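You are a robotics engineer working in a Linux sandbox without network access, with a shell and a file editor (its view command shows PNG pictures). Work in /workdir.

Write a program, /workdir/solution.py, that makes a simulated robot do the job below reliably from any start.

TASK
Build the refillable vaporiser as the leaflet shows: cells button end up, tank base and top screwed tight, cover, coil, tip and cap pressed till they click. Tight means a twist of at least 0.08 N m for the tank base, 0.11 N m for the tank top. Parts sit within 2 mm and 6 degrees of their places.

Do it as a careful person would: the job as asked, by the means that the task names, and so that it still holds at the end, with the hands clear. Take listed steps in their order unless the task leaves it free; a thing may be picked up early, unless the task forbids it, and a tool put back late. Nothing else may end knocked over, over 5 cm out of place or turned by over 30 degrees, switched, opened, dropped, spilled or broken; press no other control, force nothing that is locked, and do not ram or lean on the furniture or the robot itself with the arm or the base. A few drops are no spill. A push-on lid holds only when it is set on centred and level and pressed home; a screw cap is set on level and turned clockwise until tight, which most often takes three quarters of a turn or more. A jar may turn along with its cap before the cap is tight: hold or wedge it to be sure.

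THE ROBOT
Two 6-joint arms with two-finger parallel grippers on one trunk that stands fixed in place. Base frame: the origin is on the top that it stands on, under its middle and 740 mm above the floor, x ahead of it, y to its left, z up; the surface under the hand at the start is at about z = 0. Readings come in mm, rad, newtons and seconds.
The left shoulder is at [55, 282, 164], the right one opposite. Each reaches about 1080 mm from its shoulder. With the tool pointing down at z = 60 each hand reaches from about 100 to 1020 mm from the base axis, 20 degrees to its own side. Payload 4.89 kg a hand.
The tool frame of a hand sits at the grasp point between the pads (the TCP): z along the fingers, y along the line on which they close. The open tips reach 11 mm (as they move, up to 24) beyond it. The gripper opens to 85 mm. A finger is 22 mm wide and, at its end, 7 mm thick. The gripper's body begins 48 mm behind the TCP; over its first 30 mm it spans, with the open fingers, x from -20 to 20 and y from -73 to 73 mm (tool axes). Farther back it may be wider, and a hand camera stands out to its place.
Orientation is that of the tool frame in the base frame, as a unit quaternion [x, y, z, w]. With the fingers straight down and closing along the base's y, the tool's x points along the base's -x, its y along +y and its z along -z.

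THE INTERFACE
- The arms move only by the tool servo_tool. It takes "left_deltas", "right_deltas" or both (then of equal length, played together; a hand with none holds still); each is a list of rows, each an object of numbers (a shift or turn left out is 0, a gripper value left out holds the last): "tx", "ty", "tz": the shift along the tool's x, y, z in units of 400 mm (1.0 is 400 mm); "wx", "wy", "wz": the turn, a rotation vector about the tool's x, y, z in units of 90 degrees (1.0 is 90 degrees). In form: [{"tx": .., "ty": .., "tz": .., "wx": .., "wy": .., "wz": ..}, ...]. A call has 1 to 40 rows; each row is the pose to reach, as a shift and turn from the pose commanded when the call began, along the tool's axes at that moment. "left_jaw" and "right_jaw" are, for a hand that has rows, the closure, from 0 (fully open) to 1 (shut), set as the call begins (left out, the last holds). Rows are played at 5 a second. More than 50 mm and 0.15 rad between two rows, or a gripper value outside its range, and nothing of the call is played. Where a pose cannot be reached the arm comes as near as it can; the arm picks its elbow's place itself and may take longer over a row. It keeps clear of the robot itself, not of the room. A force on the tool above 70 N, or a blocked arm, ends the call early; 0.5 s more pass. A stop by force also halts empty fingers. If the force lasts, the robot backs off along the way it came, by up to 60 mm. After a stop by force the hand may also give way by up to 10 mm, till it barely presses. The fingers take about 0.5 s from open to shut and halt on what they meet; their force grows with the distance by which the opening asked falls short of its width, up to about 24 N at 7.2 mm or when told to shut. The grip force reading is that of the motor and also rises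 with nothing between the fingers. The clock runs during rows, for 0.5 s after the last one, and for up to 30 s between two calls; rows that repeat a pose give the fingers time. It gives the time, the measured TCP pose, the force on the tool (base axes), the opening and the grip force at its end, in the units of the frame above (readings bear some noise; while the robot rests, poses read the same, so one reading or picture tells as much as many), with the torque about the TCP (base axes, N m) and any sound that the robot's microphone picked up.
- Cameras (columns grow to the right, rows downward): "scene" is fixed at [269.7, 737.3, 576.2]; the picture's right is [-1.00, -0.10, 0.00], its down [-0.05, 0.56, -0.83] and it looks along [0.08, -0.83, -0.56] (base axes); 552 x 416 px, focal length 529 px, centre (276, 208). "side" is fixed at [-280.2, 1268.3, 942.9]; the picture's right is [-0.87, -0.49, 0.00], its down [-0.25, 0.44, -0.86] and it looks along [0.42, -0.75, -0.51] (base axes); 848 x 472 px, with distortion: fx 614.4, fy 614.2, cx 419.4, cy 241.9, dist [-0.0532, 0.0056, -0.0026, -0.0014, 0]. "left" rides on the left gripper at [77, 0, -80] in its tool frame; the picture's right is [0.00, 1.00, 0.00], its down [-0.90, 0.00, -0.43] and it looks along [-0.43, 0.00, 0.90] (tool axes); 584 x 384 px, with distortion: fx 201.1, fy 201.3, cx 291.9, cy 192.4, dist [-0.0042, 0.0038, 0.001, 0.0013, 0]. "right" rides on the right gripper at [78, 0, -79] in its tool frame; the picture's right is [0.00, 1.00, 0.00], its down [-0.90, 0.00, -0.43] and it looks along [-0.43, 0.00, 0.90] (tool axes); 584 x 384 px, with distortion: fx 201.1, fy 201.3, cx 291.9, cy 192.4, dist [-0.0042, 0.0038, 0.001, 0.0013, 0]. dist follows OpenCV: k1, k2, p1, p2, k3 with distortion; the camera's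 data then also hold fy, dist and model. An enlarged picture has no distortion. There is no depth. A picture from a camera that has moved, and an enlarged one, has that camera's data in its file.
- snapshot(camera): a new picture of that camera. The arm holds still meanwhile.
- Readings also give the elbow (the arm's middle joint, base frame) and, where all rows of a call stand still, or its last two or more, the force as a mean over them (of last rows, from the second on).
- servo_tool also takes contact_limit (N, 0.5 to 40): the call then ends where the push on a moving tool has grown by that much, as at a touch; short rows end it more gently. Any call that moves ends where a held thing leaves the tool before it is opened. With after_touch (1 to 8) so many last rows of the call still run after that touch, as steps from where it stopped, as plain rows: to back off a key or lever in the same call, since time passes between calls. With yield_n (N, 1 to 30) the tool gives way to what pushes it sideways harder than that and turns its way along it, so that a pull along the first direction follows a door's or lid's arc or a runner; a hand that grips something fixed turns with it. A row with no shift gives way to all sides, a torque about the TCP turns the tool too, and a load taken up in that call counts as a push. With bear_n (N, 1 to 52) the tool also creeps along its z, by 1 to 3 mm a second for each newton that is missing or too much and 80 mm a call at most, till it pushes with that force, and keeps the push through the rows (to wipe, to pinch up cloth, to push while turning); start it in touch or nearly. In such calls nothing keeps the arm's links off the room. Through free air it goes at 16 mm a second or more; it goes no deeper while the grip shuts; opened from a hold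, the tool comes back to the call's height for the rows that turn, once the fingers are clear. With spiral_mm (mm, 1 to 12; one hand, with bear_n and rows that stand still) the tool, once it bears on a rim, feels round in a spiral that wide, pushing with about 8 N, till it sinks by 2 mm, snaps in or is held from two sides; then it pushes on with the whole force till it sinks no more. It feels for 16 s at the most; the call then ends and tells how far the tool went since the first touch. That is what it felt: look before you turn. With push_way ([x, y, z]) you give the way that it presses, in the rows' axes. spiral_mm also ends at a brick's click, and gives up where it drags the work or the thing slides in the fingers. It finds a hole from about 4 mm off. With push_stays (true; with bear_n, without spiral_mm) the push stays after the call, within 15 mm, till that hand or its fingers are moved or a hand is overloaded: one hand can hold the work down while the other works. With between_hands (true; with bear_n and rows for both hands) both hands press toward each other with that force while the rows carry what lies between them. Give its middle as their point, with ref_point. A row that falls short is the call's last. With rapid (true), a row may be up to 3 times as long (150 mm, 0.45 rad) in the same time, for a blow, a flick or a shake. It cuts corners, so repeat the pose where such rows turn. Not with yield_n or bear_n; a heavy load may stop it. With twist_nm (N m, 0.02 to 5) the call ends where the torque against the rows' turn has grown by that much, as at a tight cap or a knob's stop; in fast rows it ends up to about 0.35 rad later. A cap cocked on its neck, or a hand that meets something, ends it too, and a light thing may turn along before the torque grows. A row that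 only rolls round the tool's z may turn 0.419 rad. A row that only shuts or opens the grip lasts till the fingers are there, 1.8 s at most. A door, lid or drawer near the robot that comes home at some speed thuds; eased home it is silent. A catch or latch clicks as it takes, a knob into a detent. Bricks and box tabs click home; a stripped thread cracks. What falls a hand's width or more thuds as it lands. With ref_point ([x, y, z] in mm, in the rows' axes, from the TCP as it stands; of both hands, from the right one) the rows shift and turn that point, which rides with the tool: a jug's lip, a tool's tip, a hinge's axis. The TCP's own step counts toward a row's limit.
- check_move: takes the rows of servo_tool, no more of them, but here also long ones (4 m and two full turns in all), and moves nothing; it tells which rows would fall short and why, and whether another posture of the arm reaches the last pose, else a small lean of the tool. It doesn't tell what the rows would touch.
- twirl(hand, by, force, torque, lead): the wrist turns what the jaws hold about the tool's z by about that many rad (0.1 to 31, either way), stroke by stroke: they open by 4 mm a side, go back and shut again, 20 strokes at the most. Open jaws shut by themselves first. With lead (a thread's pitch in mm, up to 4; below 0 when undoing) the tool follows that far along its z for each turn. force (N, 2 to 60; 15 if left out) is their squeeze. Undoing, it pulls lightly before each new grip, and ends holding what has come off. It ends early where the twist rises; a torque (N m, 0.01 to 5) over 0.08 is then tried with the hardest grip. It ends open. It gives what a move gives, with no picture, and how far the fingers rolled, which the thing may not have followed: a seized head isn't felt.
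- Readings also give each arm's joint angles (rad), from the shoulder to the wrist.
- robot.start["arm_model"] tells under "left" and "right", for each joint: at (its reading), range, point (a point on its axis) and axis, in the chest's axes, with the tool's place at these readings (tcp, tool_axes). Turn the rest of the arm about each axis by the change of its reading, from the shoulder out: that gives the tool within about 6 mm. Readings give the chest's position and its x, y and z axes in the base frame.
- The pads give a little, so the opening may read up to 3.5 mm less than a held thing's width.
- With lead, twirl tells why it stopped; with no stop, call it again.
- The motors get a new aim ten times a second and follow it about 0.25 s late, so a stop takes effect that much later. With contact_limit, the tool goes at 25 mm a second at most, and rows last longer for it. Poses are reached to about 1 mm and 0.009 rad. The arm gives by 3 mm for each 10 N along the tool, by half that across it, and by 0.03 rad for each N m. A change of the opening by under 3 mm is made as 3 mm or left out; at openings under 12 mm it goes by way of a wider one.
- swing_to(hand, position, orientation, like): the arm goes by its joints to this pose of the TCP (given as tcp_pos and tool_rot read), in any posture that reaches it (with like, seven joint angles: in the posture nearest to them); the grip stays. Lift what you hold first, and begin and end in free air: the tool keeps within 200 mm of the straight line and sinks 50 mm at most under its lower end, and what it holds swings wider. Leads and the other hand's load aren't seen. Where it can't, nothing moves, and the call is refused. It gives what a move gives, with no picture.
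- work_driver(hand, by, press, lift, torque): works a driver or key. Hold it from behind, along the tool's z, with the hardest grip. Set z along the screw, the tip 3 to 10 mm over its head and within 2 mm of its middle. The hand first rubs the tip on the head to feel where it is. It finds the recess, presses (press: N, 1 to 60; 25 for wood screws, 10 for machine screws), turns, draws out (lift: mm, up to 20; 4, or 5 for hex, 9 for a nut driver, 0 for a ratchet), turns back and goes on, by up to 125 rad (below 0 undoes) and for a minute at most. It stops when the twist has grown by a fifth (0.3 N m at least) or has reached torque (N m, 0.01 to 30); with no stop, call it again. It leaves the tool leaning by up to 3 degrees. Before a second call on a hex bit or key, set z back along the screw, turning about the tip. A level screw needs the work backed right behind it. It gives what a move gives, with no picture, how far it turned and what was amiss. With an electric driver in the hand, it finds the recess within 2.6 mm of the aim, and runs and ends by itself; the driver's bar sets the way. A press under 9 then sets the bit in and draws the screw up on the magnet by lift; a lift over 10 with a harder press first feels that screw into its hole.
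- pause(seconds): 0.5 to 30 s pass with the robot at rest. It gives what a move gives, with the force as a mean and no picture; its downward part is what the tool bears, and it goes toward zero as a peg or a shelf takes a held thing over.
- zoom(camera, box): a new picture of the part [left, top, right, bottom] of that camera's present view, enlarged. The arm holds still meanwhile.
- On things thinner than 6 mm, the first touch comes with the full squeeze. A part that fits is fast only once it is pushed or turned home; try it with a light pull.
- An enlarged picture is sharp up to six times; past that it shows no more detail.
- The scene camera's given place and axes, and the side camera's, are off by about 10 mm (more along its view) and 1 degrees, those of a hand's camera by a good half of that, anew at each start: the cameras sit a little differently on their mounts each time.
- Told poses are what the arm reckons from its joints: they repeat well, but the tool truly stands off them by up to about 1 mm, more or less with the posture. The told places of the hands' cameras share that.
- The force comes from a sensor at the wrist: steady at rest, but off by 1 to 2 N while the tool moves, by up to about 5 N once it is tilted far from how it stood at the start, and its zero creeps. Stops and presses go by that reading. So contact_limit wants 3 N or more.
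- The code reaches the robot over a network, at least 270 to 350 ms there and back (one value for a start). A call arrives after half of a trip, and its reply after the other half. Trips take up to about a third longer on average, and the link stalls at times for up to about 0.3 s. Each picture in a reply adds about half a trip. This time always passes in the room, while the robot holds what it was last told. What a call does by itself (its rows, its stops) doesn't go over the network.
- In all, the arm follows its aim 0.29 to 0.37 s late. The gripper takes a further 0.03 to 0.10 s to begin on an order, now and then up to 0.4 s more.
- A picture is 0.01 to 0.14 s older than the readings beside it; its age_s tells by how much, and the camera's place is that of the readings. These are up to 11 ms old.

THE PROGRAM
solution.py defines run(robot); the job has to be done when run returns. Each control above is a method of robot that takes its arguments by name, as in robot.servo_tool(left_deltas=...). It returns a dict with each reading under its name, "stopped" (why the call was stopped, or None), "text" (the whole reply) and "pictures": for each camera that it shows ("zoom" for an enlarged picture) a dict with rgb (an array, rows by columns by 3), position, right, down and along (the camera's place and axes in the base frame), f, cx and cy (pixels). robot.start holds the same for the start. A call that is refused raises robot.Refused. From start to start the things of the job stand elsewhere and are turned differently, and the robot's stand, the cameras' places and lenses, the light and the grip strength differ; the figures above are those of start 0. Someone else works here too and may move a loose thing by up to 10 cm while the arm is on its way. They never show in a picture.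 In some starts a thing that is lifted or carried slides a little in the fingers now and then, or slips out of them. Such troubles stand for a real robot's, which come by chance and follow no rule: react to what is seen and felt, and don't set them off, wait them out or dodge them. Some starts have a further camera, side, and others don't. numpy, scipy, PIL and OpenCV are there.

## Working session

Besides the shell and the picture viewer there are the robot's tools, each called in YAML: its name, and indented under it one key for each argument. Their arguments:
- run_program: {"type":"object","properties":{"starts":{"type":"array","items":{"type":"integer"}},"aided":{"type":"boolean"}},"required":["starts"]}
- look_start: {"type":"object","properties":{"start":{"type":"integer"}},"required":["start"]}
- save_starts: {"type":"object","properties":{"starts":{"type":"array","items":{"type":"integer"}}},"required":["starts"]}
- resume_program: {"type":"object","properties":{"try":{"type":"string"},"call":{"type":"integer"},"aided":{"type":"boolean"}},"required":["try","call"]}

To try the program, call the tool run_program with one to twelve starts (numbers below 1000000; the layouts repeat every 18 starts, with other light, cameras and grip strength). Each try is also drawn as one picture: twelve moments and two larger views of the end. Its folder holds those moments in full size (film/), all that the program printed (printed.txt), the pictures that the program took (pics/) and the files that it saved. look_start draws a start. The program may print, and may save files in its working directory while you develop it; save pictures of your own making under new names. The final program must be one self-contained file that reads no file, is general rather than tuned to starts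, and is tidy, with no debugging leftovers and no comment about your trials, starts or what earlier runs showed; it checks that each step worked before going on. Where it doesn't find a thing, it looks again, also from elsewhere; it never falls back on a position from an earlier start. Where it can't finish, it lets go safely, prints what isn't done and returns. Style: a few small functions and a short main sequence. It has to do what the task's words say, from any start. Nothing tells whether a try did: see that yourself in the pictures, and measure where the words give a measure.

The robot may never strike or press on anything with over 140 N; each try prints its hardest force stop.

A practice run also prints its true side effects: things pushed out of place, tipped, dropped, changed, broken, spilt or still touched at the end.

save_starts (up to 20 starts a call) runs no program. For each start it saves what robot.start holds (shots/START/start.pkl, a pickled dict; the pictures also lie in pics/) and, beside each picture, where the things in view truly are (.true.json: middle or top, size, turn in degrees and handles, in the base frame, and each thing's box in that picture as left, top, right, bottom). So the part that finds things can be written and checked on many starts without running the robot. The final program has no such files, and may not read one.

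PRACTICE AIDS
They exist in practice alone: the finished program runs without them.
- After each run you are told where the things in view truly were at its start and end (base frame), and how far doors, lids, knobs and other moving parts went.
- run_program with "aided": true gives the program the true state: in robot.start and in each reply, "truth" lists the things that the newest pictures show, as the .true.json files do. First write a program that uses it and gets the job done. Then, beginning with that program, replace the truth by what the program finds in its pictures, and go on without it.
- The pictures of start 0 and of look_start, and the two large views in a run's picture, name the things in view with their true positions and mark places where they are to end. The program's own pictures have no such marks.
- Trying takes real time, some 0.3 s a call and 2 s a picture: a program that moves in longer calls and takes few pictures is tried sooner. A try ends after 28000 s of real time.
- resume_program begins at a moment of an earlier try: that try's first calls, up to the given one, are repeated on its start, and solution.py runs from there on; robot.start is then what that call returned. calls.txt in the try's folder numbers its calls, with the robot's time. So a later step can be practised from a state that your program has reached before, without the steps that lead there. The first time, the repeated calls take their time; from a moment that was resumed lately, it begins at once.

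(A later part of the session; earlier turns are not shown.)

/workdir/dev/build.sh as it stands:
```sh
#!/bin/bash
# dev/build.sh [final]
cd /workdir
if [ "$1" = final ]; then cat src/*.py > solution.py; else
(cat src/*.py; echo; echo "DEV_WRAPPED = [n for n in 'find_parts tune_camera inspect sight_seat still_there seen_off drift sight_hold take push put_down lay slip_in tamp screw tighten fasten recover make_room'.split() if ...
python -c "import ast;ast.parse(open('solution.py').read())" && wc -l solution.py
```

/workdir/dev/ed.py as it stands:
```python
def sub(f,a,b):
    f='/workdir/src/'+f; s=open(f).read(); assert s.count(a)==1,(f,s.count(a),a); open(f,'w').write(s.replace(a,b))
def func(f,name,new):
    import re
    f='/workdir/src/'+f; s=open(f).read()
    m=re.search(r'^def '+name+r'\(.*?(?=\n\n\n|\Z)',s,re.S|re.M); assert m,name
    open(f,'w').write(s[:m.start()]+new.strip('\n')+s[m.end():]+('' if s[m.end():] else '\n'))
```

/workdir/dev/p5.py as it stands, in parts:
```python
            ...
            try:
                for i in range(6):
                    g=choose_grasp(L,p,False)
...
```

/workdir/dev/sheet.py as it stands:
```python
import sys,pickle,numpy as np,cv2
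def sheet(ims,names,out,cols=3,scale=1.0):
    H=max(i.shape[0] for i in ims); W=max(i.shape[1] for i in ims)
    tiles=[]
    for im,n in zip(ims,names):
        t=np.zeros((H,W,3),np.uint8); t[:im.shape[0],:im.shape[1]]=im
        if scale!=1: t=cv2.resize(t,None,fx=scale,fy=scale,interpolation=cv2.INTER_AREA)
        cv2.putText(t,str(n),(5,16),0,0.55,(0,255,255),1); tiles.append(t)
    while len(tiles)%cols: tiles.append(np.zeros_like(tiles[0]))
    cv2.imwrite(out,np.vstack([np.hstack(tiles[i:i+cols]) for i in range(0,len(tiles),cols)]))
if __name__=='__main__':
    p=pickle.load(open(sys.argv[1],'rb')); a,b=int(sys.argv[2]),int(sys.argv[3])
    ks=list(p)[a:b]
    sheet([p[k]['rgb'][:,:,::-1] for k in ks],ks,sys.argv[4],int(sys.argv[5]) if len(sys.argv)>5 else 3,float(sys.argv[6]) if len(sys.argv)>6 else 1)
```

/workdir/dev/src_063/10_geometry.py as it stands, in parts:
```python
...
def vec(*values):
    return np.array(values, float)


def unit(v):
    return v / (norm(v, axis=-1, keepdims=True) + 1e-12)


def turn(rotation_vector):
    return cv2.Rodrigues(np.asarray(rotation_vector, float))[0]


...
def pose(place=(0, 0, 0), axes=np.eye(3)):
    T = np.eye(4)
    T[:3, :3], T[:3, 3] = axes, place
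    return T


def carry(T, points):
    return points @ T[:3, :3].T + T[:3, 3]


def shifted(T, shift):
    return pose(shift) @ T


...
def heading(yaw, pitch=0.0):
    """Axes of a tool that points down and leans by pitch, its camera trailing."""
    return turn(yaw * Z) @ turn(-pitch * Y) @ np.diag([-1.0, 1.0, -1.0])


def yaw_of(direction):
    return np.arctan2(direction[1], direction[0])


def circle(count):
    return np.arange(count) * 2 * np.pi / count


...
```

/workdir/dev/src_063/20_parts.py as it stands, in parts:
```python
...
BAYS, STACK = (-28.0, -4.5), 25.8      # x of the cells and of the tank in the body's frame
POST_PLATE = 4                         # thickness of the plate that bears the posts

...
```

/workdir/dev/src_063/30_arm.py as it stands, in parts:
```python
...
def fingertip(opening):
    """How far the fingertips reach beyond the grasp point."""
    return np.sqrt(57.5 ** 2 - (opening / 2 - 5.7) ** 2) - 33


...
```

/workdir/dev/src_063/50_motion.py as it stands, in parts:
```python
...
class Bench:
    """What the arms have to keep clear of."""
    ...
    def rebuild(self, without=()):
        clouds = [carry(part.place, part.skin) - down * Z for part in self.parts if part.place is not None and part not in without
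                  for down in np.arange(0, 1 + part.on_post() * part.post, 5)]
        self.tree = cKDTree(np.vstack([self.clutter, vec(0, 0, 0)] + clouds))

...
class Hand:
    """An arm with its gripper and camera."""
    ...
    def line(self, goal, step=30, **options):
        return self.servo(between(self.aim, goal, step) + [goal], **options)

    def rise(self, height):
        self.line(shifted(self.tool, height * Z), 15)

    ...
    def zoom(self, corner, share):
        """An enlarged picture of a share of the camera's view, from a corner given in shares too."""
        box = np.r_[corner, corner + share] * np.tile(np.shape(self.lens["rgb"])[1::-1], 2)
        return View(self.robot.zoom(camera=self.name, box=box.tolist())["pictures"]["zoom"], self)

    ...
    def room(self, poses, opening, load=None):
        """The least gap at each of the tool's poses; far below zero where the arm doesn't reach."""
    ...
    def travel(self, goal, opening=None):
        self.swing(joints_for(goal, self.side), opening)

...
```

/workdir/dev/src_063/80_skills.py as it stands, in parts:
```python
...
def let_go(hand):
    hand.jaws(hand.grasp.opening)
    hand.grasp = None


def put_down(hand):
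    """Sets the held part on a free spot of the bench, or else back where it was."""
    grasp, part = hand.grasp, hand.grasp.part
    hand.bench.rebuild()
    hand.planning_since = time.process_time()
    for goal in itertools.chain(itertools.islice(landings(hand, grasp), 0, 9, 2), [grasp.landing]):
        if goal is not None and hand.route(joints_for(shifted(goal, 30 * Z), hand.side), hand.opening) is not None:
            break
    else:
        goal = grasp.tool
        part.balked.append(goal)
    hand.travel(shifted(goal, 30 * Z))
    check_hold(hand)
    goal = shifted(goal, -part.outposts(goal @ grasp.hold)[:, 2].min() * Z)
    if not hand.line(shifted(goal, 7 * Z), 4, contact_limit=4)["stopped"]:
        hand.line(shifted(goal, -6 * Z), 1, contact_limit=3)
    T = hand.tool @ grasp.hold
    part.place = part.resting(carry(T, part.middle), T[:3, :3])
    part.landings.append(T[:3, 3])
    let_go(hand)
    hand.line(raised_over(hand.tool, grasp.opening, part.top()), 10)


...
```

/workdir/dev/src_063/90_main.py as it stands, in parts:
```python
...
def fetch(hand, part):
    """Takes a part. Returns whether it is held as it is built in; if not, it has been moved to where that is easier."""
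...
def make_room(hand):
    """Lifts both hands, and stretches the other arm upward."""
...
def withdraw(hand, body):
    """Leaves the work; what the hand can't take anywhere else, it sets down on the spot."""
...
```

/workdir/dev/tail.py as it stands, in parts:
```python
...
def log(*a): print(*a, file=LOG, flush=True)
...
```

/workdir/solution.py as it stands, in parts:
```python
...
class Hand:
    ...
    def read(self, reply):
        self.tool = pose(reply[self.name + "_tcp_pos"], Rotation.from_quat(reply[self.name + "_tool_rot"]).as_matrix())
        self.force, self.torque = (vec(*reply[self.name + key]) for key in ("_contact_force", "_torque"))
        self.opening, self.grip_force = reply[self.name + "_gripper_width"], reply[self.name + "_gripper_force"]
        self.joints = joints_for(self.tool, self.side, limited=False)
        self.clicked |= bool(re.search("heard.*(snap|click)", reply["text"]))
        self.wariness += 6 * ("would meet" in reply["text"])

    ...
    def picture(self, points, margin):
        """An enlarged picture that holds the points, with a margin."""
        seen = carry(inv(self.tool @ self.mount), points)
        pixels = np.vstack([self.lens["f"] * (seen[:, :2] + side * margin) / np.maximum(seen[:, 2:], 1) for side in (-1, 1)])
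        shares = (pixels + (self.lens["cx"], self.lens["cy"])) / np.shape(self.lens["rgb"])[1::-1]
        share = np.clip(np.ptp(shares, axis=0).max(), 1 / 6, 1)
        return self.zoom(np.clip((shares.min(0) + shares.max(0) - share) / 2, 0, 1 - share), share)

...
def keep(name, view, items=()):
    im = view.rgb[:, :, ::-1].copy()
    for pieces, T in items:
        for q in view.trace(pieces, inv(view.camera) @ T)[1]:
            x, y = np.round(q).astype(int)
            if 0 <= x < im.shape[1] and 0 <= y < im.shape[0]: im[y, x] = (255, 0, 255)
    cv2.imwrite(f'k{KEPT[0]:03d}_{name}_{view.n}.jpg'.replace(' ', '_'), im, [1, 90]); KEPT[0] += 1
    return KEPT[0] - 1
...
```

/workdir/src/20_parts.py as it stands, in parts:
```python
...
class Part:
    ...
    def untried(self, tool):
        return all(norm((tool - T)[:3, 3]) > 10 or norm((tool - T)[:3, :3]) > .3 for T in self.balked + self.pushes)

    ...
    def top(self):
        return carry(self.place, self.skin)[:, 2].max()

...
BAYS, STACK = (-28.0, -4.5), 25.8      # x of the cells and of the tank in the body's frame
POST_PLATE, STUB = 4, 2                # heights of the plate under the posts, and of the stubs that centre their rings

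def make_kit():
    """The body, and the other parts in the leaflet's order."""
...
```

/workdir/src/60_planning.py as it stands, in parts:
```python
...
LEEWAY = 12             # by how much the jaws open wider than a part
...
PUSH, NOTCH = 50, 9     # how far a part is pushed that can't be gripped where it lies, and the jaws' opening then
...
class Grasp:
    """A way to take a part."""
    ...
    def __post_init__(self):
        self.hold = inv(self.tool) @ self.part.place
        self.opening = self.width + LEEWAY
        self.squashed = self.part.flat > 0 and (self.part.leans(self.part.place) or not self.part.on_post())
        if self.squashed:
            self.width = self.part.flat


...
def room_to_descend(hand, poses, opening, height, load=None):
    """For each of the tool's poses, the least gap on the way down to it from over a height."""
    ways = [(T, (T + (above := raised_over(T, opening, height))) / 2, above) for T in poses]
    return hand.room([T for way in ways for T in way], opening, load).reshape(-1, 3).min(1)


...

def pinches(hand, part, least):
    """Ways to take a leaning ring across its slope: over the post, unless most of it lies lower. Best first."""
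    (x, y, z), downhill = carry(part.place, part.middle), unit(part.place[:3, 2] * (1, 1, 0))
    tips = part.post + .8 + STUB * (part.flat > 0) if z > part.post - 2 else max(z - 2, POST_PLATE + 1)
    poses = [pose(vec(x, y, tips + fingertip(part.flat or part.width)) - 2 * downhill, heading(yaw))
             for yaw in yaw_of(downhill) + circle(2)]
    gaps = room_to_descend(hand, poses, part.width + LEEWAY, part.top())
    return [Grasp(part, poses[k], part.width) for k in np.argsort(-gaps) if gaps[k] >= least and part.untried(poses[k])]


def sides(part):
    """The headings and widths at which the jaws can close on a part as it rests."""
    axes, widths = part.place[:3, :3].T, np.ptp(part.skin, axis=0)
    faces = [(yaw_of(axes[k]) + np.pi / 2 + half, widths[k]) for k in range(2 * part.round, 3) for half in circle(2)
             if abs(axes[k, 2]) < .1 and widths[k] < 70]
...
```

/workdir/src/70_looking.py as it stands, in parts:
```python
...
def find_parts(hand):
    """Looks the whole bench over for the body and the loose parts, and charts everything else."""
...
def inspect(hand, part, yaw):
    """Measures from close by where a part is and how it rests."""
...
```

```bash
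cd /workdir; cat > dev/lg.sh <<'E'
#!/bin/bash
# dev/lg.sh RUN "part" [lines] [skip]
grep -v "search\|fit k\|STILL\|INSPECT\|SIGHT\|measure k.* body\|check_move every\|RECOVER\|^   #.* l[0-9]* jaw=[84]5" /workdir/runs/$1/log.txt | awk -v p="$2" '!/identify/ || index($0,p)' | sed 's/ Tz [-0-9.]*//; s/ changed by as much as was asked//; s/ cpu.*//; s/array//g; s/  */ /g; s/\( [0-9]*:0\.[0-9]*\)\{9,\}//' | cut -c1-190 | tail -n +${4:-1} | head -${3:-60}
E
chmod +x dev/lg.sh; dev/lg.sh 064_start146 "seal" 90
```

```text
 #1 t949 l2 p 332 56.3 236.8 F -1.4 0 -0.9 w 44.9 0.1 
FIND_PARTS
 identify seal ring 0.34 [ 329.3 -131.8 11.7] yaw -153.4 z[-0.513, -0.256, 0.819] (vs truth@36 [ 0.4 0.7 -0.8] tilt 37 yaw -91.0)
 grasp building=False pitch -0>0 w 15.8 at [ 330.2 -131.4 41.3] yaw -153
 identify seal ring 0.22 [ 329.7 -132.2 11.7] yaw -159.6 z[-0.538, -0.2, 0.819] (vs truth@46 [ 0.7 0.5 -0.8] tilt 37 yaw -91.0)
 measure k[4, 5] seal ring [ 329.4 -132.2 13. ] yaw -158.0 z[-0.568, -0.177, 0.804] (vs truth@46 [0.4 0.5 0.5] tilt 37 yaw -91.0)
 grasp building=False pitch -0>0 w 15.8 at [ 330.3 -131.9 41.3] yaw -163
TAKE
 #48 t1044 l5 jaw=40.8 p 330.2 -132.3 61.4 F -0.3 -0.7 0.2 w 40.7 0.0 
 #50 t1047 l5 contact=5 p 330.2 -132 41.5 F -1.9 -0.4 0.4 w 40.7 0.0 
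 #53 t1050 l2 jaw=14.3 p 331 -131.9 44.4 F -0.1 1.7 7 w 14.5 0.1 
 #54 t1052 l2 jaw=40.8 p 330.9 -132 44.5 F -0.7 0.1 0.4 w 40.5 0.0 
PRINT Setback: the fingers missed the seal ring
 #55 t1054 l4 p 330.1 -132.1 81.4 F -0.4 -0.6 -0.4 w 40.5 0.0 
FIND_PARTS
 identify seal ring 0.21 [ 322.6 -131.6 11.7] yaw -177.9 z[-0.573, -0.021, 0.819] (vs truth@90 [ 0.6 -0.7 1.2] tilt 47 yaw -94.0)
 grasp building=False pitch -0>0 w 15.8 at [ 323.6 -131.6 41.3] yaw -178
 identify seal ring 0.11 [ 322.3 -131.7 11.7] yaw -178.6 z[-0.573, -0.014, 0.819] (vs truth@100 [ 0.2 -0.7 1.2] tilt 47 yaw -94.0)
 measure k[14, 15] seal ring None 
PRINT Setback: the seal ring is not where it was seen
 #101 t1160 l4 p 355.4 -138.4 166.8 F -0.3 0.7 -0.9 w 45.3 0.0 
FIND_PARTS
 identify seal ring 0.15 [ 322.8 -131.2 11.7] yaw -178.6 z[-0.573, -0.014, 0.819] (vs truth@136 [ 0.8 -0.2 1.2] tilt 47 yaw -94.0)
 grasp building=False pitch -0>0 w 15.8 at [ 323.8 -131.2 41.3] yaw 1
 identify seal ring 0.13 [ 318.2 -131.8 14. ] yaw 0.0 z[0.0, 0.0, 1.0] (vs truth@146 [-2.8 -0.8 3.8] tilt 47 yaw -94.0)
 measure k[20, 21] seal ring [ 320. -131.1 12.3] yaw -150.0 z[-0.583, -0.22, 0.782] (vs truth@146 [-2.1 -0.5 1.7] tilt 47 yaw -94.0)
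 grasp building=False pitch -0>0 w 15.8 at [ 320.8 -130.8 41.3] yaw 21
TAKE
 #148 t1261 l4 jaw=40.8 p 320.4 -131.1 60.8 F -0.5 0.8 0 w 41.2 0.0 
 #150 t1264 l5 contact=5 p 320.7 -131.1 41.5 F -0.7 -0.6 0.4 w 41.2 0.0 
 #153 t1267 l2 jaw=14.3 p 320.3 -131 42.9 F -1.8 -0.4 2.8 w 14.5 0.9 
 #154 t1268 l2 p 320.3 -130.8 52.7 F -0.4 0.3 -1.4 w 14.5 0.0 
 #155 t1270 l2 p 321.1 -130.6 60.8 F -0.4 -0.6 -0.9 w 14.5 0.1 
PRINT Setback: the seal ring has slipped out
 #156 t1272 l2 jaw=40.8 p 321.1 -130.6 60.8 F 0.4 -0.8 -1.1 w 41.2 0.1 
 #157 t1273 l4 p 321.2 -130.6 101.1 F -1.3 0.3 -0.7 w 41.2 0.2 
FIND_PARTS
 identify seal ring 0.18 [ 318.9 -127.6 11.7] yaw 177.2 z[-0.573, 0.028, 0.819] (vs truth@192 [-0.2 0.4 2.2] tilt 43 yaw -108.0)
 grasp building=False pitch -0>0 w 15.8 at [ 319.8 -127.7 41.3] yaw -3
 identify seal ring 0.14 [ 318.3 -127.9 11.7] yaw -178.6 z[-0.573, -0.014, 0.819] (vs truth@202 [-0.7 0.1 2.2] tilt 43 yaw -108.0)
 measure k[30, 31] seal ring [ 318.8 -128.2 8.4] yaw -177.5 z[-0.595, 0.008, 0.804] (vs truth@202 [-0.3 -0.2 -1.1] tilt 43 yaw -108.0)
 grasp None
 push plan None
PRINT Setback: there is no way to take the seal ring
 #203 t1375 l4 p 301.9 -96.5 166.4 F -1.2 -0.2 -0.5 w 45.3 0.0 
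FIND_PARTS
 identify seal ring 0.16 [ 319.2 -127.8 11.7] yaw 176.6 z[-0.573, 0.034, 0.819] (vs truth@238 [0.1 0.3 2.2] tilt 43 yaw -108.0)
 grasp building=False pitch -0>0 w 15.8 at [ 320.1 -127.8 41.3] yaw -183
 identify seal ring 0.09 [ 320.1 -128.4 11.7] yaw 173.5 z[-0.57, 0.065, 0.819] (vs truth@248 [ 1. -0.3 2.2] tilt 43 yaw -108.0)
 measure k[36, 37] seal ring [ 319.6 -128.1 8.2] yaw 174.9 z[-0.588, 0.095, 0.803] (vs truth@248 [ 0.5 0.1 -1.4] tilt 43 yaw -108.0)
 grasp None
 push plan (([ 345.2, -132.2, 44. ]), ([ 0., 0., -1.]), ([0.16, 0.99, 0. ]), ([-49.4, 8. , 0. ]))
PUSH seal ring
 #250 t1471 l17 jaw=9 p 345.3 -132 63.7 F -0.5 0.3 -0.2 w 8.5 0.1 
 #251 t1473 l4 contact=4 p 345.4 -132.7 48.3 F -2.3 0.4 -0.4 w 8.5 0.0 
 #252 t1475 l10 contact=3 p 345.1 -132.9 40.5 F -0.5 1.1 0 w 8.5 0.1 stopped in row 8
 #253 t1477 l2 p 345 -132.7 41.9 F -0.2 0.7 -1 w 8.5 0.0 
 #254 t1481 l14 contact=8 p 295.5 -124.5 42 F -1.2 0.3 -0.5 w 8.5 0.1 
 #255 t1482 l2 p 300.6 -125.3 42.1 F -1.3 0.2 -1.3 w 8.5 0.1 
 #256 t1484 l4 p 300.5 -125.4 62.5 F -0.5 0 -1.1 w 8.5 0.0 
FIND_PARTS
 identify seal ring 0.17 [ 311.8 -127.3 11.7] yaw 179.3 z[-0.574, 0.007, 0.819] (vs truth@291 [ 0.8 -0.2 4.2] tilt 31 yaw -110.0)
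PRINT ['body', 'seal ring', 'tube', 'tank top', 'drip tip', 'dust cap']
END
```

```bash
cd /workdir; ls runs/063_start149 | grep "^k.*_6[23][0-9].jpg"; ls runs/064_start146 | grep "^k0[0-3].*seal" | tr '\n' ' '; sed -n '/^PRINT PART seal/,/^PRINT PART tube/p' runs/063_start149/log.txt | grep "^   #" | cut -c1-110 | sed -n 4,18p
```

```text
k199_sight_seat_body_621.jpg
k200_sight_seat_body_621.jpg
k201_inspect_seal_ring_623.jpg
k202_inspect_seal_ring_625.jpg
k203_still_there_seal_ring_628.jpg
k204_still_there_seal_ring_630.jpg
k205_sight_hold_seal_ring_631.jpg
k206_sight_hold_seal_ring_631.jpg
k207_still_there_body_636.jpg
k004_inspect_seal_ring_44.jpg k005_inspect_seal_ring_46.jpg k006_still_there_seal_ring_49.jpg k007_still_there_seal_ring_51.jpg k008_sight_hold_seal_ring_52.jpg k009_sight_hold_seal_ring_52.jpg k014_inspect_seal_ring_98.jpg k015_inspect_seal_ring_100.jpg k020_inspect_seal_ring_144.jpg k021_inspect_seal_ring_146.jpg k022_still_there_seal_ring_149.jpg k023_still_there_seal_ring_151.jpg k024_sight_hold_seal_ring_152.jpg k025_sight_hold_seal_ring_152.jpg k030_inspect_seal_ring_200.jpg k031_inspect_seal_ring_202.jpg k036_inspect_seal_ring_246.jpg k037_inspect_seal_ring_248.jpg    #626 check_move every row is in reach
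   #627 t1212 l5 jaw=40.8 p 266 -46 43 F 0.2 0.6 0.1 Tz 0.04 w 40.3 0.0 
   #629 t1214 l5 contact=5 p 266.1 -46.6 23.1 F 0.3 1.3 0.6 Tz 0.04 w 40.3 0.0 
   #632 t1217 l2 jaw=14.3 p 265.9 -46.7 24.5 F 0.4 1.5 2.9 Tz 0.05 w 13.9 6.9 
   #633 t1218 l2  p 265.7 -46.3 33.8 F 0.7 1 -0.6 Tz 0.0 w 13.9 6.5 
   #634 t1220 l2  p 265.6 -45.9 43.3 F 0.7 1.6 -1 Tz 0.04 w 13.9 6.2 
   #635 t1224 l15  p 138.7 205.6 156.1 F 0.7 0.4 0.8 Tz 0.04 w 13.9 6.4 
   #637 t1227 l5  p 139 205.2 143.1 F 0 0.9 0.6 Tz 0.05 w 13.9 6.9 
   #638 t1228 l2 jaw=40.8 p 138.9 205.2 143.1 F -0.2 1.2 0.5 Tz 0.05 w 40.3 0.1 
   #639 t1231 l6 jaw=45 p 200.9 241.9 232.6 F 0.1 0.6 -0.3 Tz 0.05 w 45.6 0.0 
   #641 t1234 l7 jaw=46.8 p 138.8 205.7 137 F 0.5 0.5 0.3 Tz 0.03 w 45.6 0.1 
   #642 t1237 l6 contact=4 p 138.9 205.6 119.9 F 0.1 1.4 0.5 Tz 0.05 w 45.6 0.0 
   #643 t1238 l2 jaw=29.5 p 138.8 205.7 119.9 F 0.3 1.6 0.4 Tz 0.04 w 29.5 0.2 
   #644 t1240 l2 jaw=46.8 p 138.8 205.7 119.9 F 0 1.3 0.6 Tz 0.06 w 46.3 0.0 
   #645 t1244 l14 contact=4 p 139 205.5 119.5 F 0.3 1 0 Tz 0.04 w 46.3 0.0 
```

```bash
cd /workdir; python - <<'E'
import sys,glob,cv2
sys.path.insert(0,'/workdir/dev')
from sheet import sheet
fs=[glob.glob(f'/workdir/runs/{d}/k{k:03d}_*')[0] for d,k in (('063_start149',207),('064_start146',8),('064_start146',14),('064_start146',15),('064_start146',24),('064_start146',36))]
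sheet([cv2.imread(f) for f in fs],[f[14:] for f in fs],'/tmp/s.png',2,1.1)
E
```

```text
(no output)
```

View /tmp/s.png

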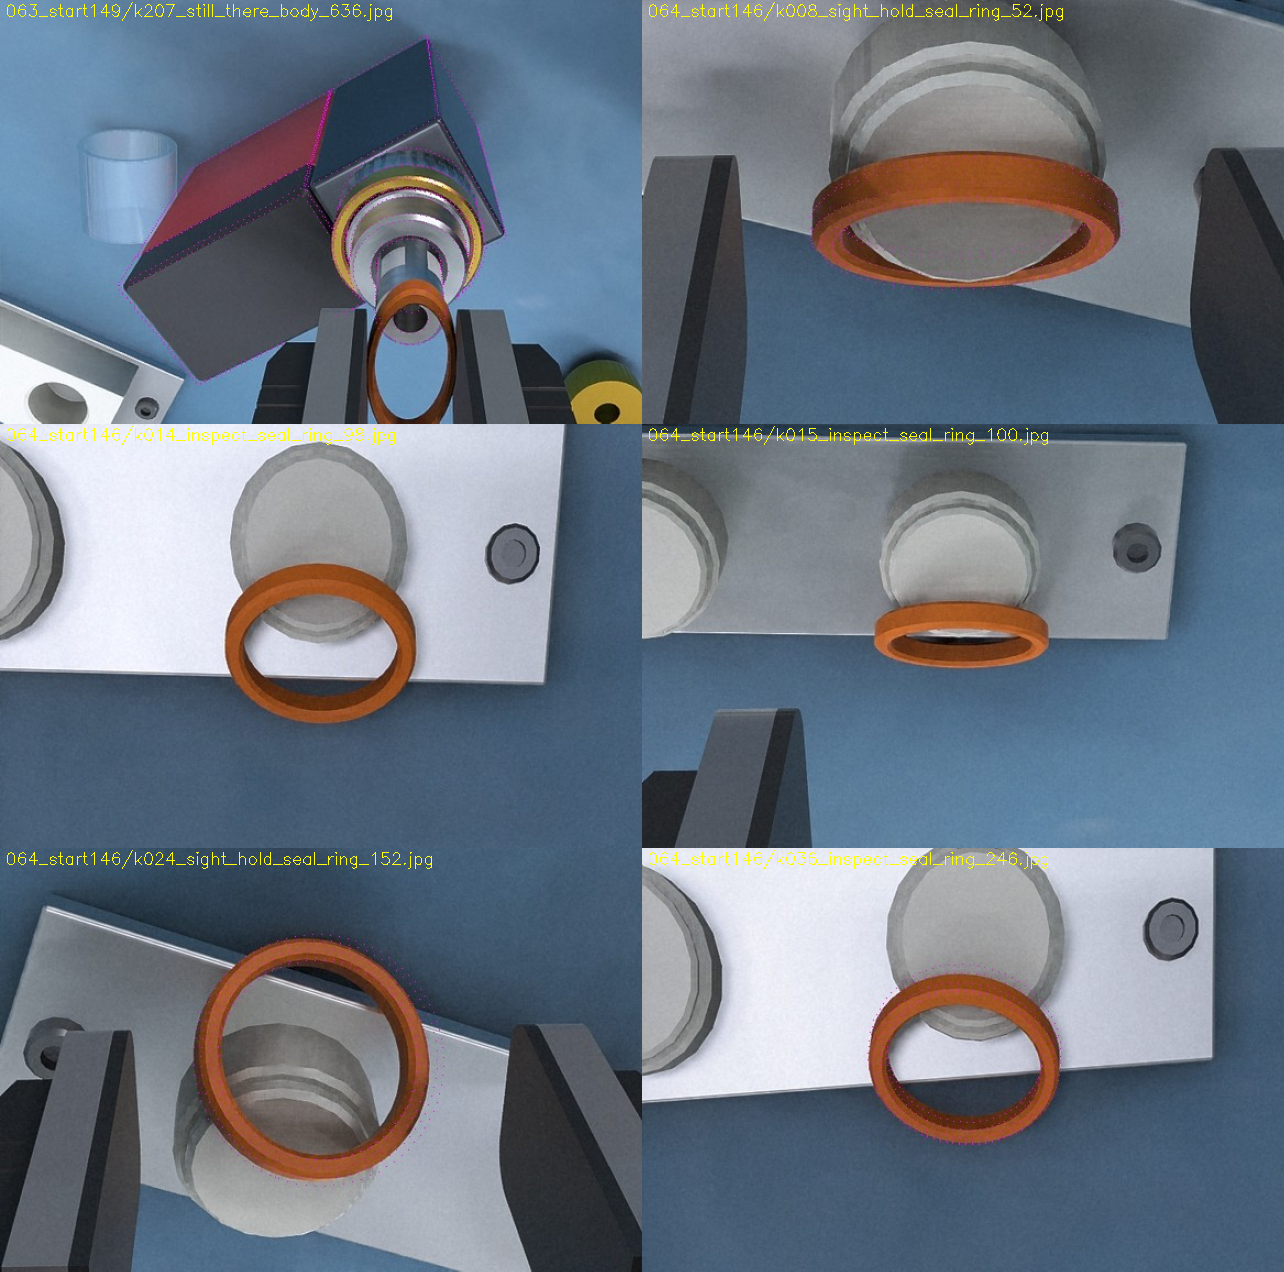

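```bash
cd /workdir; python - <<'E'
import sys; sys.path.insert(0,'dev')
from ed import *
func('60_planning.py','pinches','''def pinches(hand, part, least):
    """Ways to take a leaning ring across its slope, best first. One that narrows is taken by its lower half, beside the post."""
    middle, (*downhill, up) = carry(part.place, part.middle), part.place[:3, 2]
    if part.flat and not HIGH[0]:
        tips, aside = POST_PLATE + 1, np.clip(9.5 + (middle[2] - 9) * up / norm(downhill), 8, 19)
    elif part.flat:
        tips, aside = 17.5, -2
    else:
        tips, aside = np.clip(middle[2] - 3, POST_PLATE + 1, part.post), 2
    place = vec(*middle[:2] + aside * unit(downhill), tips + fingertip(part.flat or part.width))
    poses = [pose(place, heading(yaw)) for yaw in yaw_of(downhill) + circle(2)]
    gaps = room_to_descend(hand, [shifted(T, (part.post + 3 - tips) * Z) for T in poses], part.width + LEEWAY, part.top())
    return [Grasp(part, poses[k], part.width) for k in np.argsort(-gaps) if gaps[k] >= least and part.untried(poses[k])]
''')
sub('20_parts.py','''POST_PLATE, STUB = 4, 2                # heights of the plate under the posts, and of the stubs that centre their rings''','''POST_PLATE = 4                         # thickness of the plate that bears the posts''')
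E
cat > dev/tail_rings.py <<'E'

HIGH = [False]
def _run(robot):
    body, *parts = make_kit(); bench = Bench([body, *parts])
    hand, other = Hand(robot, "left", bench), Hand(robot, "right", bench); hand.other, other.other = other, hand
    chance = np.random.default_rng(int(np.sum(robot.start['pictures']['left']['rgb'], dtype=np.int64)))
    STATE['in'] = ['x']; bench.rebuild([body]); make_room(hand); find_parts(hand)
    rings = [p for p in parts if p.post]; homes = {}
    def truth(part):
        hand.zoom(vec(0, 0), 1); return [t for n, t in TRUTHS(part)][-1]
    def refind(part):
        if hand.tool[2, 3] < 150: hand.rise(150 - hand.tool[2, 3])
        t = truth(part); c = vec(*t['centre']); log('PRINT STATE', part.name, 'tilt', t['tilt'], 'z', c[2], 'off', norm(c[:2] - homes[part.name][:2]).round(1))
        part.place = pose(c - part.middle); part.upset = True
        return c[2] > -1
    for trial in range(TRIALS):
        part = rings[1 if trial % 3 != 1 else 0]; part.balked, part.pushes, part.mistaken = [], [], []
        HIGH[0] = chance.uniform() < .3
        log('PRINT PART', part.name, robot.n, 'HIGH', HIGH[0]); held = False
        for step in range(7):
            try:
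                if part.name in homes and not refind(part): break
                if part.name not in homes: inspect(hand, part, 0); homes[part.name] = part.place[:3, 3].copy()
                if held := fetch(hand, part): break
            except (Setback, robot.Refused) as e:
                log('PRINT Setback', e); withdraw(hand, body); HIGH[0] = False
        log('PRINT RESULT', part.name, held, step + 1)
        if not held:
            rings = [p for p in rings if p is not part] * 2
            if not rings: break
            continue
        if trial >= TRIALS - 3 + (part is rings[1]) * 2: put_down(hand); continue
        try:
            off = turn(chance.uniform(0, 7) * Z) @ X * chance.choice([2.5, 4, 6, 9, 13])
            yaw = min(circle(12), key=lambda a: -hand.room([pose(homes[part.name] + 32 * Z, heading(a))], 45)[0] + abs(np.sin((a - yaw_of(-hand.tool[:3, 0])) / 2)))
            goal = pose(homes[part.name] + off + chance.uniform(5, 14) * Z - heading(yaw) @ hand.grasp.hold[:3, 3], heading(yaw))
            hand.travel(shifted(goal, 35 * Z)); hand.line(goal, 10); log('PRINT DROP', part.name, norm(off)); let_go(hand); hand.rise(60)
        except (Setback, robot.Refused) as e:
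            log('PRINT drop failed', e); withdraw(hand, body)
        refind(part)
    withdraw(hand, body)
TRIALS = 9
E
sed -n 1,62p dev/tail.py | cut -c1-220
```

```text
# ======================= dev logging
import pickle, time, functools, traceback
np.set_printoptions(precision=2, suppress=True, linewidth=200)
LOG = open('log.txt', 'w'); META = []; KEPT = [0]; STATE = {}
def log(*a): print(*a, file=LOG, flush=True)
_print = print
def print(*a, **k):
    _print(*a, **k)
    if 'file' not in k: log('PRINT', *a)
def keep(name, view, items=()):
    im = view.rgb[:, :, ::-1].copy()
    for pieces, T in items:
        for q in view.trace(pieces, inv(view.camera) @ T)[1]:
            x, y = np.round(q).astype(int)
            if 0 <= x < im.shape[1] and 0 <= y < im.shape[0]: im[y, x] = (255, 0, 255)
    cv2.imwrite(f'k{KEPT[0]:03d}_{name}_{view.n}.jpg'.replace(' ', '_'), im, [1, 90]); KEPT[0] += 1
    return KEPT[0] - 1
def extra(reply):
    return ' | '.join(l for l in reply['text'].split('\n') if not re.match(r'^(t:|left_|right_|chest|head pan|(left|right) joints allow|truth)', l))
class Logged:
    def __init__(s, robot): s.r = robot; s.start = robot.start; s.Refused = robot.Refused; s.n = 0; s.truth = {}; s.h = 'left'; s.note(robot.start)
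    def note(s, r):
        for t in r.get('truth') or []: s.truth.setdefault(t['name'], []).append((s.n, t))
    def __getattr__(s, name):
        def call(**k):
            try: r = getattr(s.r, name)(**k)
            except s.Refused as e: log('   REFUSED', name, e); raise
            s.n += 1; s.note(r)
            if name in ('zoom', 'snapshot'): return r
            if name == 'check_move': log(f'   #{s.n} check_move', r['text'][:150].replace('\n', ' ')); return r
            h = k.get('hand') or ('left' if 'left_deltas' in k else 'right' if 'right_deltas' in k else s.h); s.h = h
            opts = ' '.join(f"{a.split('_')[-1] if a.endswith('jaw') else a.split('_')[0]}={85 * (1 - b) if a.endswith('jaw') else b:.3g}" for a, b in k.items() if not a.endswith('deltas') and not isinstance(b, str))
            f = lambda v: ' '.join(f'{x:g}' for x in v)
            log(f"   #{s.n} t{r['t']:.0f} {h[0]}{len(k.get(h + '_deltas', []))} {opts} p {f(r[h + '_tcp_pos'])} F {f(r[h + '_contact_force'])} Tz {r[h + '_torque'][2]} w {r[h + '_gripper_width']} {r[h + '_gripper_force']
            return r
        return call
_vi = View.__init__
def _view_init(s, picture, hand):
    _vi(s, picture, hand); s.n = hand.robot.n
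    META.append(dict(n=s.n, f=s.focal, cx=s.centre[0] + .5, cy=s.centre[1] + .5, tool=s.tool, opening=s.opening, joints=hand.joints, other=hand.other.joints))
View.__init__ = _view_init
def brief(T): return 'None' if T is None else f"{T[:3, 3].round(1)} yaw {np.degrees(yaw_of(T[:3, 0])):.1f} z{T[:3, 2].round(3).tolist()}"
TN = {'body': 'vaporiser body', 'first cell': 'battery cell', 'second cell': 'battery cell', 'cover': 'cell cover', 'coil': 'heating coil', 'tube': 'tank tube'}
def versus(part, T):
    seen = STATE['robot'].truth.get(TN.get(part.name, part.name))
    if not seen or T is None: return ''
    c = carry(T, part.middle if part.name != 'body' else 38 * Z); n = seen[-1][0]
    t = min((t for m, t in seen if m == n), key=lambda t: norm(vec(*t['centre']) - c))
    return f"(vs truth@{n} {(c - t['centre']).round(1)} tilt {t.get('tilt')} yaw {t.get('yaw')})"
def wrap(name, after=None):
    f = globals()[name]
    @functools.wraps(f)
    def g(*a, **k):
        STATE['in'] = STATE.get('in', []) + [name]; t0 = time.process_time()
        if after is None: log(name.upper(), *[x.name for x in a if isinstance(x, Part)], f'cpu {t0:.0f}')
        try: r = f(*a, **k)
        finally: STATE['in'] = STATE['in'][:-1]
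        if after: after(r, *a, **k)
        return r
    globals()[name] = g
```

```bash
cd /workdir; cat >> dev/tail_rings.py <<'E'
def TRUTHS(part): return STATE['robot'].truth[part.name]
E
dev/build.sh; cat dev/tail_rings.py >> solution.py
```

```text
1961 solution.py
```

run_program:
  starts: [146,147,148,152]
  aided: true

```text
start 146: the program ran to its end; ended at 887 s after 429 calls; force stops 0; side effects: none; picture: runs/065_start146/film.png
truly, at the start (base frame, mm): vaporiser body middle [256.0, 112.0, 38.0], turned -58.0 degrees; battery cell middle [272.0, 200.0, 33.0], turned 115.0 degrees; battery cell middle [408.0, 95.0, 33.0], turned -95.0 degrees; air ring middle [334.0, -79.0, 17.0], turned -90.0 degrees; seal ring middle [334.0, -131.0, 16.0], turned -90.0 degrees; tank tube middle [470.0, 67.0, 13.0], turned -39.0 degrees; cell cover middle [447.0, -12.0, 8.0], turned 94.0 degrees; tank base middle [352.0, -220.0, 15.0], turned -71.0 degrees; heating coil middle [300.0, 27.0, 6.0], turned -60.0 degrees; tank top middle [574.0, -209.0, 12.0], turned -86.0 degrees; drip tip middle [364.0, 141.0, 8.0], turned -123.0 degrees; dust cap middle [274.0, -237.0, 7.0], turned 28.0 degrees; leaflet middle [614.0, 41.0, 133.0], turned -89.0 degrees; dosing plunger middle [384.0, 406.0, 63.0], turned -90.0 degrees; dosing plunger middle [384.0, 450.0, 63.0], turned -90.0 degrees; dosing plunger middle [384.0, 494.0, 63.0], turned -90.0 degrees
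truly, at the end (base frame, mm): vaporiser body middle [256.0, 112.0, 38.0], turned -58.0 degrees; battery cell middle [272.0, 200.0, 33.0], turned 115.0 degrees; battery cell middle [408.0, 95.0, 33.0], turned -95.0 degrees; air ring middle [280.0, -120.0, 3.0], turned 5.0 degrees; seal ring middle [336.0, -128.0, 16.0], turned -118.0 degrees; tank tube middle [470.0, 67.0, 13.0], turned -39.0 degrees; cell cover middle [447.0, -12.0, 8.0], turned 94.0 degrees; tank base middle [362.0, -308.0, 14.0], turned 61.0 degrees; tank top middle [574.0, -209.0, 12.0], turned -86.0 degrees; drip tip middle [364.0, 141.0, 8.0], turned -123.0 degrees; dust cap middle [274.0, -237.0, 7.0], turned 28.0 degrees; leaflet middle [614.0, 41.0, 133.0], turned -89.0 degrees

start 147: the program ran to its end; ended at 929 s after 446 calls; force stops 0; side effects: none; picture: runs/065_start147/film.png
truly, at the start (base frame, mm): vaporiser body middle [365.0, -15.0, 38.0], turned -148.0 degrees; battery cell middle [468.0, 135.0, 33.0], turned 92.0 degrees; battery cell middle [371.0, -109.0, 33.0], turned 137.0 degrees; air ring middle [334.0, -179.0, 17.0], turned -90.0 degrees; seal ring middle [334.0, -231.0, 16.0], turned -90.0 degrees; tank tube middle [323.0, -371.0, 13.0], turned -66.0 degrees; cell cover middle [289.0, 217.0, 8.0], turned -134.0 degrees; tank base middle [304.0, 138.0, 15.0], turned -164.0 degrees; heating coil middle [166.0, -203.0, 6.0], turned 15.0 degrees; tank top middle [479.0, 81.0, 12.0], turned 163.0 degrees; drip tip middle [234.0, -217.0, 8.0], turned 50.0 degrees; dust cap middle [285.0, -34.0, 7.0], turned 38.0 degrees; leaflet middle [618.0, 29.0, 133.0], turned -92.0 degrees; dosing plunger middle [384.0, 306.0, 63.0], turned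 -90.0 degrees; dosing plunger middle [384.0, 350.0, 63.0], turned -90.0 degrees; dosing plunger middle [384.0, 394.0, 63.0], turned -90.0 degrees
truly, at the end (base frame, mm):

start 148: the program ran to its end; ended at 1031 s after 487 calls; force stops 0; side effects: none; picture: runs/065_start148/film.png
truly, at the start (base frame, mm): vaporiser body middle [351.0, 21.0, 38.0], turned 108.0 degrees; battery cell middle [252.0, 211.0, 33.0], turned 112.0 degrees; battery cell middle [278.0, 0.0, 33.0], turned -154.0 degrees; air ring middle [284.0, -129.0, 17.0], turned -90.0 degrees; seal ring middle [284.0, -181.0, 16.0], turned -90.0 degrees; tank tube middle [172.0, 215.0, 13.0], turned -78.0 degrees; cell cover middle [157.0, -4.0, 8.0], turned -89.0 degrees; tank base middle [183.0, -168.0, 15.0], turned 97.0 degrees; heating coil middle [314.0, -259.0, 6.0], turned 74.0 degrees; tank top middle [224.0, -110.0, 12.0], turned -159.0 degrees; drip tip middle [232.0, -275.0, 8.0], turned -100.0 degrees; dust cap middle [310.0, -72.0, 7.0], turned -146.0 degrees; leaflet middle [549.0, 43.0, 133.0], turned -89.0 degrees; dosing plunger middle [334.0, 356.0, 63.0], turned -90.0 degrees; dosing plunger middle [334.0, 400.0, 63.0], turned -90.0 degrees
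truly, at the end (base frame, mm): vaporiser body middle [351.0, 21.0, 38.0], turned 108.0 degrees; battery cell middle [252.0, 211.0, 33.0], turned 112.0 degrees; battery cell middle [278.0, 0.0, 33.0], turned -154.0 degrees; air ring middle [141.0, -261.0, 3.0], turned -53.0 degrees; seal ring middle [287.0, -183.0, 16.0], turned -95.0 degrees; tank tube middle [172.0, 215.0, 13.0], turned -78.0 degrees; cell cover middle [157.0, -4.0, 8.0], turned -89.0 degrees; tank base middle [183.0, -168.0, 15.0], turned 97.0 degrees; heating coil middle [314.0, -259.0, 6.0], turned 74.0 degrees; tank top middle [224.0, -110.0, 12.0], turned -159.0 degrees; drip tip middle [232.0, -275.0, 8.0], turned -100.0 degrees; dust cap middle [310.0, -72.0, 7.0], turned -146.0 degrees

start 152: the simulator could not run this start; take another
```

```bash
cd /workdir; cat > dev/rsum.sh <<'E'
#!/bin/bash
for d in /workdir/runs/$1_*; do echo "== $d"; grep "^PRINT\|grasp.* at\|grasp None\|^PUSH\|jaw=14.3\|jaw=21.6\|measure k.*ring\|Error" $d/log.txt | awk '/^PRINT PART/{printf "\n%s HIGH=%s@%s: ",$3,$7,$5; next} /^PRINT STATE/{printf "[t%s z%s o%s] ",$6,$8,$10; next} /^PRINT Setback/{sub(/PRINT Setback /,""); printf "!%s! ",substr($0,1,26); next} /^PRINT RESULT/{printf "=> %s %s | ",$5,$6; next} /^PUSH/{printf "PUSH "; next} /jaw=/{for(i=1;i<=NF;i++){if($i=="w")printf "(w%s/%s Fz%s) ",$(i+1),$(i+2),$(i-3)}; next} /measure k/{if(match($0,/z\[[^]]*\]/)){s=substr($0,RSTART,RLENGTH); n=split(s,a,","); printf "m%.0f ",57.3*atan2(sqrt(1-(a[3]+0)^2),a[3]+0)} else printf "mNone "; next} /Error/{print}'; echo; done
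E
chmod +x dev/rsum.sh; dev/rsum.sh 065
```

```text
== /workdir/runs/065_start146

seal HIGH=True@63: m0 m0 => True 1 | [t27 z16.0 o4.6] 
air HIGH=True@86: m0 m0 (w30.4/38.9 Fz-0.4) => True 1 | [t41 z13.0 o15.8] 
seal HIGH=False@109: [t27 z16.0 o4.6] m25 (w15.2/3.7 Fz0.8) !the seal ring has slipped ! [t37 z14.0 o6.5] m37 (w14.7/1.3 Fz0.6) !the seal ring has slipped ! [t19 z16.0 o3.3] m21 !the fingers met something ! [t19 z16.0 o3.3] m0 !the seal ring has moved! [t19 z16.0 o3.3] m18 !the fingers met something ! [t19 z16.0 o3.3] m18 PUSH [t20 z16.0 o3.8] m19 !the fingers met something ! => False 7 | 
air HIGH=False@208: [t42 z12.0 o16.1] m35 !the air ring has moved! [t42 z12.0 o16.1] m39 (w29.9/34.7 Fz0.1) [t0 z3.0 o87.3] m0 (w30.4/39.1 Fz0.7) => True 3 | [t35 z15.0 o8.6] 
air HIGH=True@264: [t35 z15.0 o8.6] m35 (w29.9/38.9 Fz0) [t0 z3.0 o56.0] m0 (w29.9/39.0 Fz0) => True 2 | [t10 z6.0 o29.8] 
air HIGH=False@306: [t10 z6.0 o29.8] m0 (w30.8/43.1 Fz4.8) => True 1 | [t34 z15.0 o10.0] 
air HIGH=True@327: [t34 z15.0 o10.0] m34 (w30.4/38.9 Fz0.2) [t0 z3.0 o136.0] m0 (w30.4/39.6 Fz0.2) => True 2 | [t0 z3.0 o101.8] 
air HIGH=True@366: [t0 z3.0 o101.8] m0 (w30.4/39.3 Fz-0.7) => True 1 | [t41 z13.0 o17.3] 
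air HIGH=True@386: [t41 z13.0 o17.3] m41 (w30.4/35.5 Fz-0.5) [t0 z3.0 o102.0] m0 (w30.4/38.7 Fz-0.7) => True 2 | 
== /workdir/runs/065_start147

seal HIGH=True@63: m0 m0 => True 1 | [t37 z14.0 o6.5] 
air HIGH=True@86: m0 m0 (w30.4/25.5 Fz2.9) => True 1 | [t35 z16.0 o5.3] 
seal HIGH=False@109: [t37 z14.0 o6.5] m37 (w27.5/31.4 Fz0.5) !the fingers missed the sea! [t38 z14.0 o5.6] m34 (w15.1/3.1 Fz1.2) !the seal ring has slipped ! [t24 z16.0 o4.0] m25 PUSH [t24 z16.0 o4.0] m25 (w16.4/6.4 Fz0.9) !the seal ring has slipped ! [t41 z15.0 o5.5] m39 !the fingers met something ! [t41 z15.0 o5.5] m38 (w25.6/30.3 Fz0.3) !the fingers missed the sea! [t41 z15.0 o5.5] m38 PUSH => False 7 | 
air HIGH=True@214: [t36 z16.0 o4.9] m38 (w30.1/31.2 Fz0.6) [t0 z3.0 o271.3] m0 (w30.4/25.8 Fz0.4) => True 2 | [t170 z6.0 o43.8] 
air HIGH=True@256: [t170 z6.0 o43.8] m0 (w30.1/31.8 Fz2.5) => True 1 | [t146 z15.0 o7.5] 
air HIGH=True@277: [t146 z15.0 o7.5] m33 (w30.1/31.7 Fz0.4) [t180 z3.0 o308.1] m0 (w30.4/31.2 Fz0.1) => True 2 | [t152 z10.0 o27.0] 
air HIGH=False@320: [t152 z10.0 o27.0] m29 (w30.4/26.2 Fz0.2) [t152 z10.0 o241.2] m0 (w30.4/31.7 Fz0.6) => True 2 | [t145 z16.0 o6.8] 
air HIGH=False@361: [t145 z16.0 o6.8] m36 (w30.4/26.4 Fz0) [t145 z12.0 o183.8] m0 (w30.1/31.8 Fz0.1) => True 2 | [t145 z15.0 o6.0] 
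air HIGH=False@402: [t145 z15.0 o6.0] m36 (w30.1/26.6 Fz0.5) [t180 z3.0 o125.5] m0 (w30.4/25.8 Fz0.5) => True 2 | 
== /workdir/runs/065_start148

seal HIGH=False@63: m0 m0 => True 1 | [t38 z14.0 o5.7] 
air HIGH=False@86: m0 m0 (w30.3/31.1 Fz3.1) => True 1 | [t44 z13.0 o13.6] 
seal HIGH=True@109: [t38 z14.0 o5.7] m39 (w15.0/1.2 Fz8.7) !the seal ring has slipped ! [t37 z14.0 o7.7] m37 (w13.9/0.0 Fz1.1) !the fingers missed the sea! [t41 z15.0 o6.3] m38 (w15.3/4.1 Fz0.4) !the seal ring has slipped ! [t37 z14.0 o7.2] m37 (w15.6/2.7 Fz0.3) !the seal ring has slipped ! [t29 z15.0 o5.5] m33 !the seal ring has moved! [t29 z15.0 o5.5] m24 (w15.0/2.7 Fz0.3) !the seal ring has slipped ! [t21 z16.0 o4.1] m21 (w23.5/31.1 Fz1.1) !the fingers missed the sea! => False 7 | 
air HIGH=False@216: [t44 z13.0 o13.6] m0 (w21.8/0.1 Fz1.6) !the fingers missed the air! [t39 z12.0 o20.7] m39 (w30.3/38.0 Fz0.8) [t0 z3.0 o264.7] m0 (w30.3/31.5 Fz0.5) => True 3 | [t35 z15.0 o5.3] 
air HIGH=False@273: [t35 z15.0 o5.3] m35 (w29.9/31.5 Fz1.2) [t0 z3.0 o244.6] m0 (w30.3/31.3 Fz0.5) => True 2 | [t42 z13.0 o16.5] 
air HIGH=True@316: [t42 z13.0 o16.5] m42 (w29.9/38.1 Fz1.3) [t0 z3.0 o431.6] m0 (w29.9/37.6 Fz1.4) => True 2 | [t36 z16.0 o5.7] 
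air HIGH=False@359: [t36 z16.0 o5.7] m36 (w30.3/38.2 Fz1.1) [t0 z3.0 o221.5] m0 (w30.3/30.6 Fz1.8) => True 2 | [t42 z13.0 o14.9] 
air HIGH=False@401: [t42 z13.0 o14.9] m42 (w30.3/31.9 Fz1.2) [t0 z3.0 o220.0] m0 (w30.3/37.8 Fz2.4) => True 2 | [t34 z15.0 o6.8] 
air HIGH=False@443: [t34 z15.0 o6.8] m35 (w30.3/31.8 Fz1.1) [t0 z3.0 o247.5] m0 (w30.3/38.8 Fz1.2) => True 2 | 
```

```bash
cd /workdir; python - <<'E'
import sys; sys.path.insert(0,'dev')
from ed import *
func('60_planning.py','pinches','''def pinches(hand, part, least):
    """Ways to take a leaning ring, best first: across its slope, but a soft one that hangs on its post by its highest wall."""
    middle, (*downhill, up) = carry(part.place, part.middle), part.place[:3, 2]
    if part.flat and (middle[2] > 12 or HIGH[0]):
        width, across, tips, aside = part.height, np.pi / 2, part.post + 3.7, 4.5 - up * part.width / 2
    elif part.flat:
        width, across, tips, aside = part.width, 0, POST_PLATE + 1, 9
    else:
        width, across, tips, aside = part.width, 0, np.clip(middle[2] - 3, POST_PLATE + 1, part.post), 2
    place = vec(*middle[:2] + aside * unit(downhill), tips + fingertip(min(part.flat or width, width)))
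    poses = [pose(place, heading(yaw)) for yaw in yaw_of(downhill) + across + circle(2)]
    gaps = room_to_descend(hand, [shifted(T, (part.post + 4 - tips) * Z) for T in poses], width + LEEWAY, part.top())
    return [Grasp(part, poses[k], width) for k in np.argsort(-gaps) if gaps[k] >= least and part.untried(poses[k])]
''')
sub('60_planning.py','self.width = self.part.flat','self.width = min(self.width, self.part.flat)')
sub('80_skills.py','if not hand.line(shifted(goal, 7 * Z), 4, contact_limit=4)["stopped"]:','if not hand.line(shifted(goal, (18 if grasp.squashed else 7) * Z), 4, contact_limit=4)["stopped"]:')
s=open('dev/tail_rings.py').read()
s=s.replace("part = rings[1 if trial % 3 != 1 else 0]","part = rings[1]").replace("if trial >= TRIALS - 3 + (part is rings[1]) * 2","if trial >= TRIALS - 1").replace("            rings = [p for p in rings if p is not part] * 2\n            if not rings: break\n            continue\n","            break\n").replace("TRIALS = 9","TRIALS = 7").replace("[2.5, 4, 6, 9, 13]","[2, 3, 6, 10, 15]").replace("range(7)","range(6)")
s+='''
_holding = holding
def holding(hand, width):
    if width < 5: keep('wall', hand.picture(hand.tool[None, :3, 3] - 22 * Z, 25))
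    return _holding(hand, width) or width < 5 and hand.grip_force > .45 and hand.opening < 12
'''
open('dev/tail_rings.py','w').write(s)
E
sed -i 's/jaw=14.3/jaw=14.3\\|jaw=2.1 /' dev/rsum.sh; dev/build.sh; cat dev/tail_rings.py >> solution.py
```

```text
1961 solution.py
```

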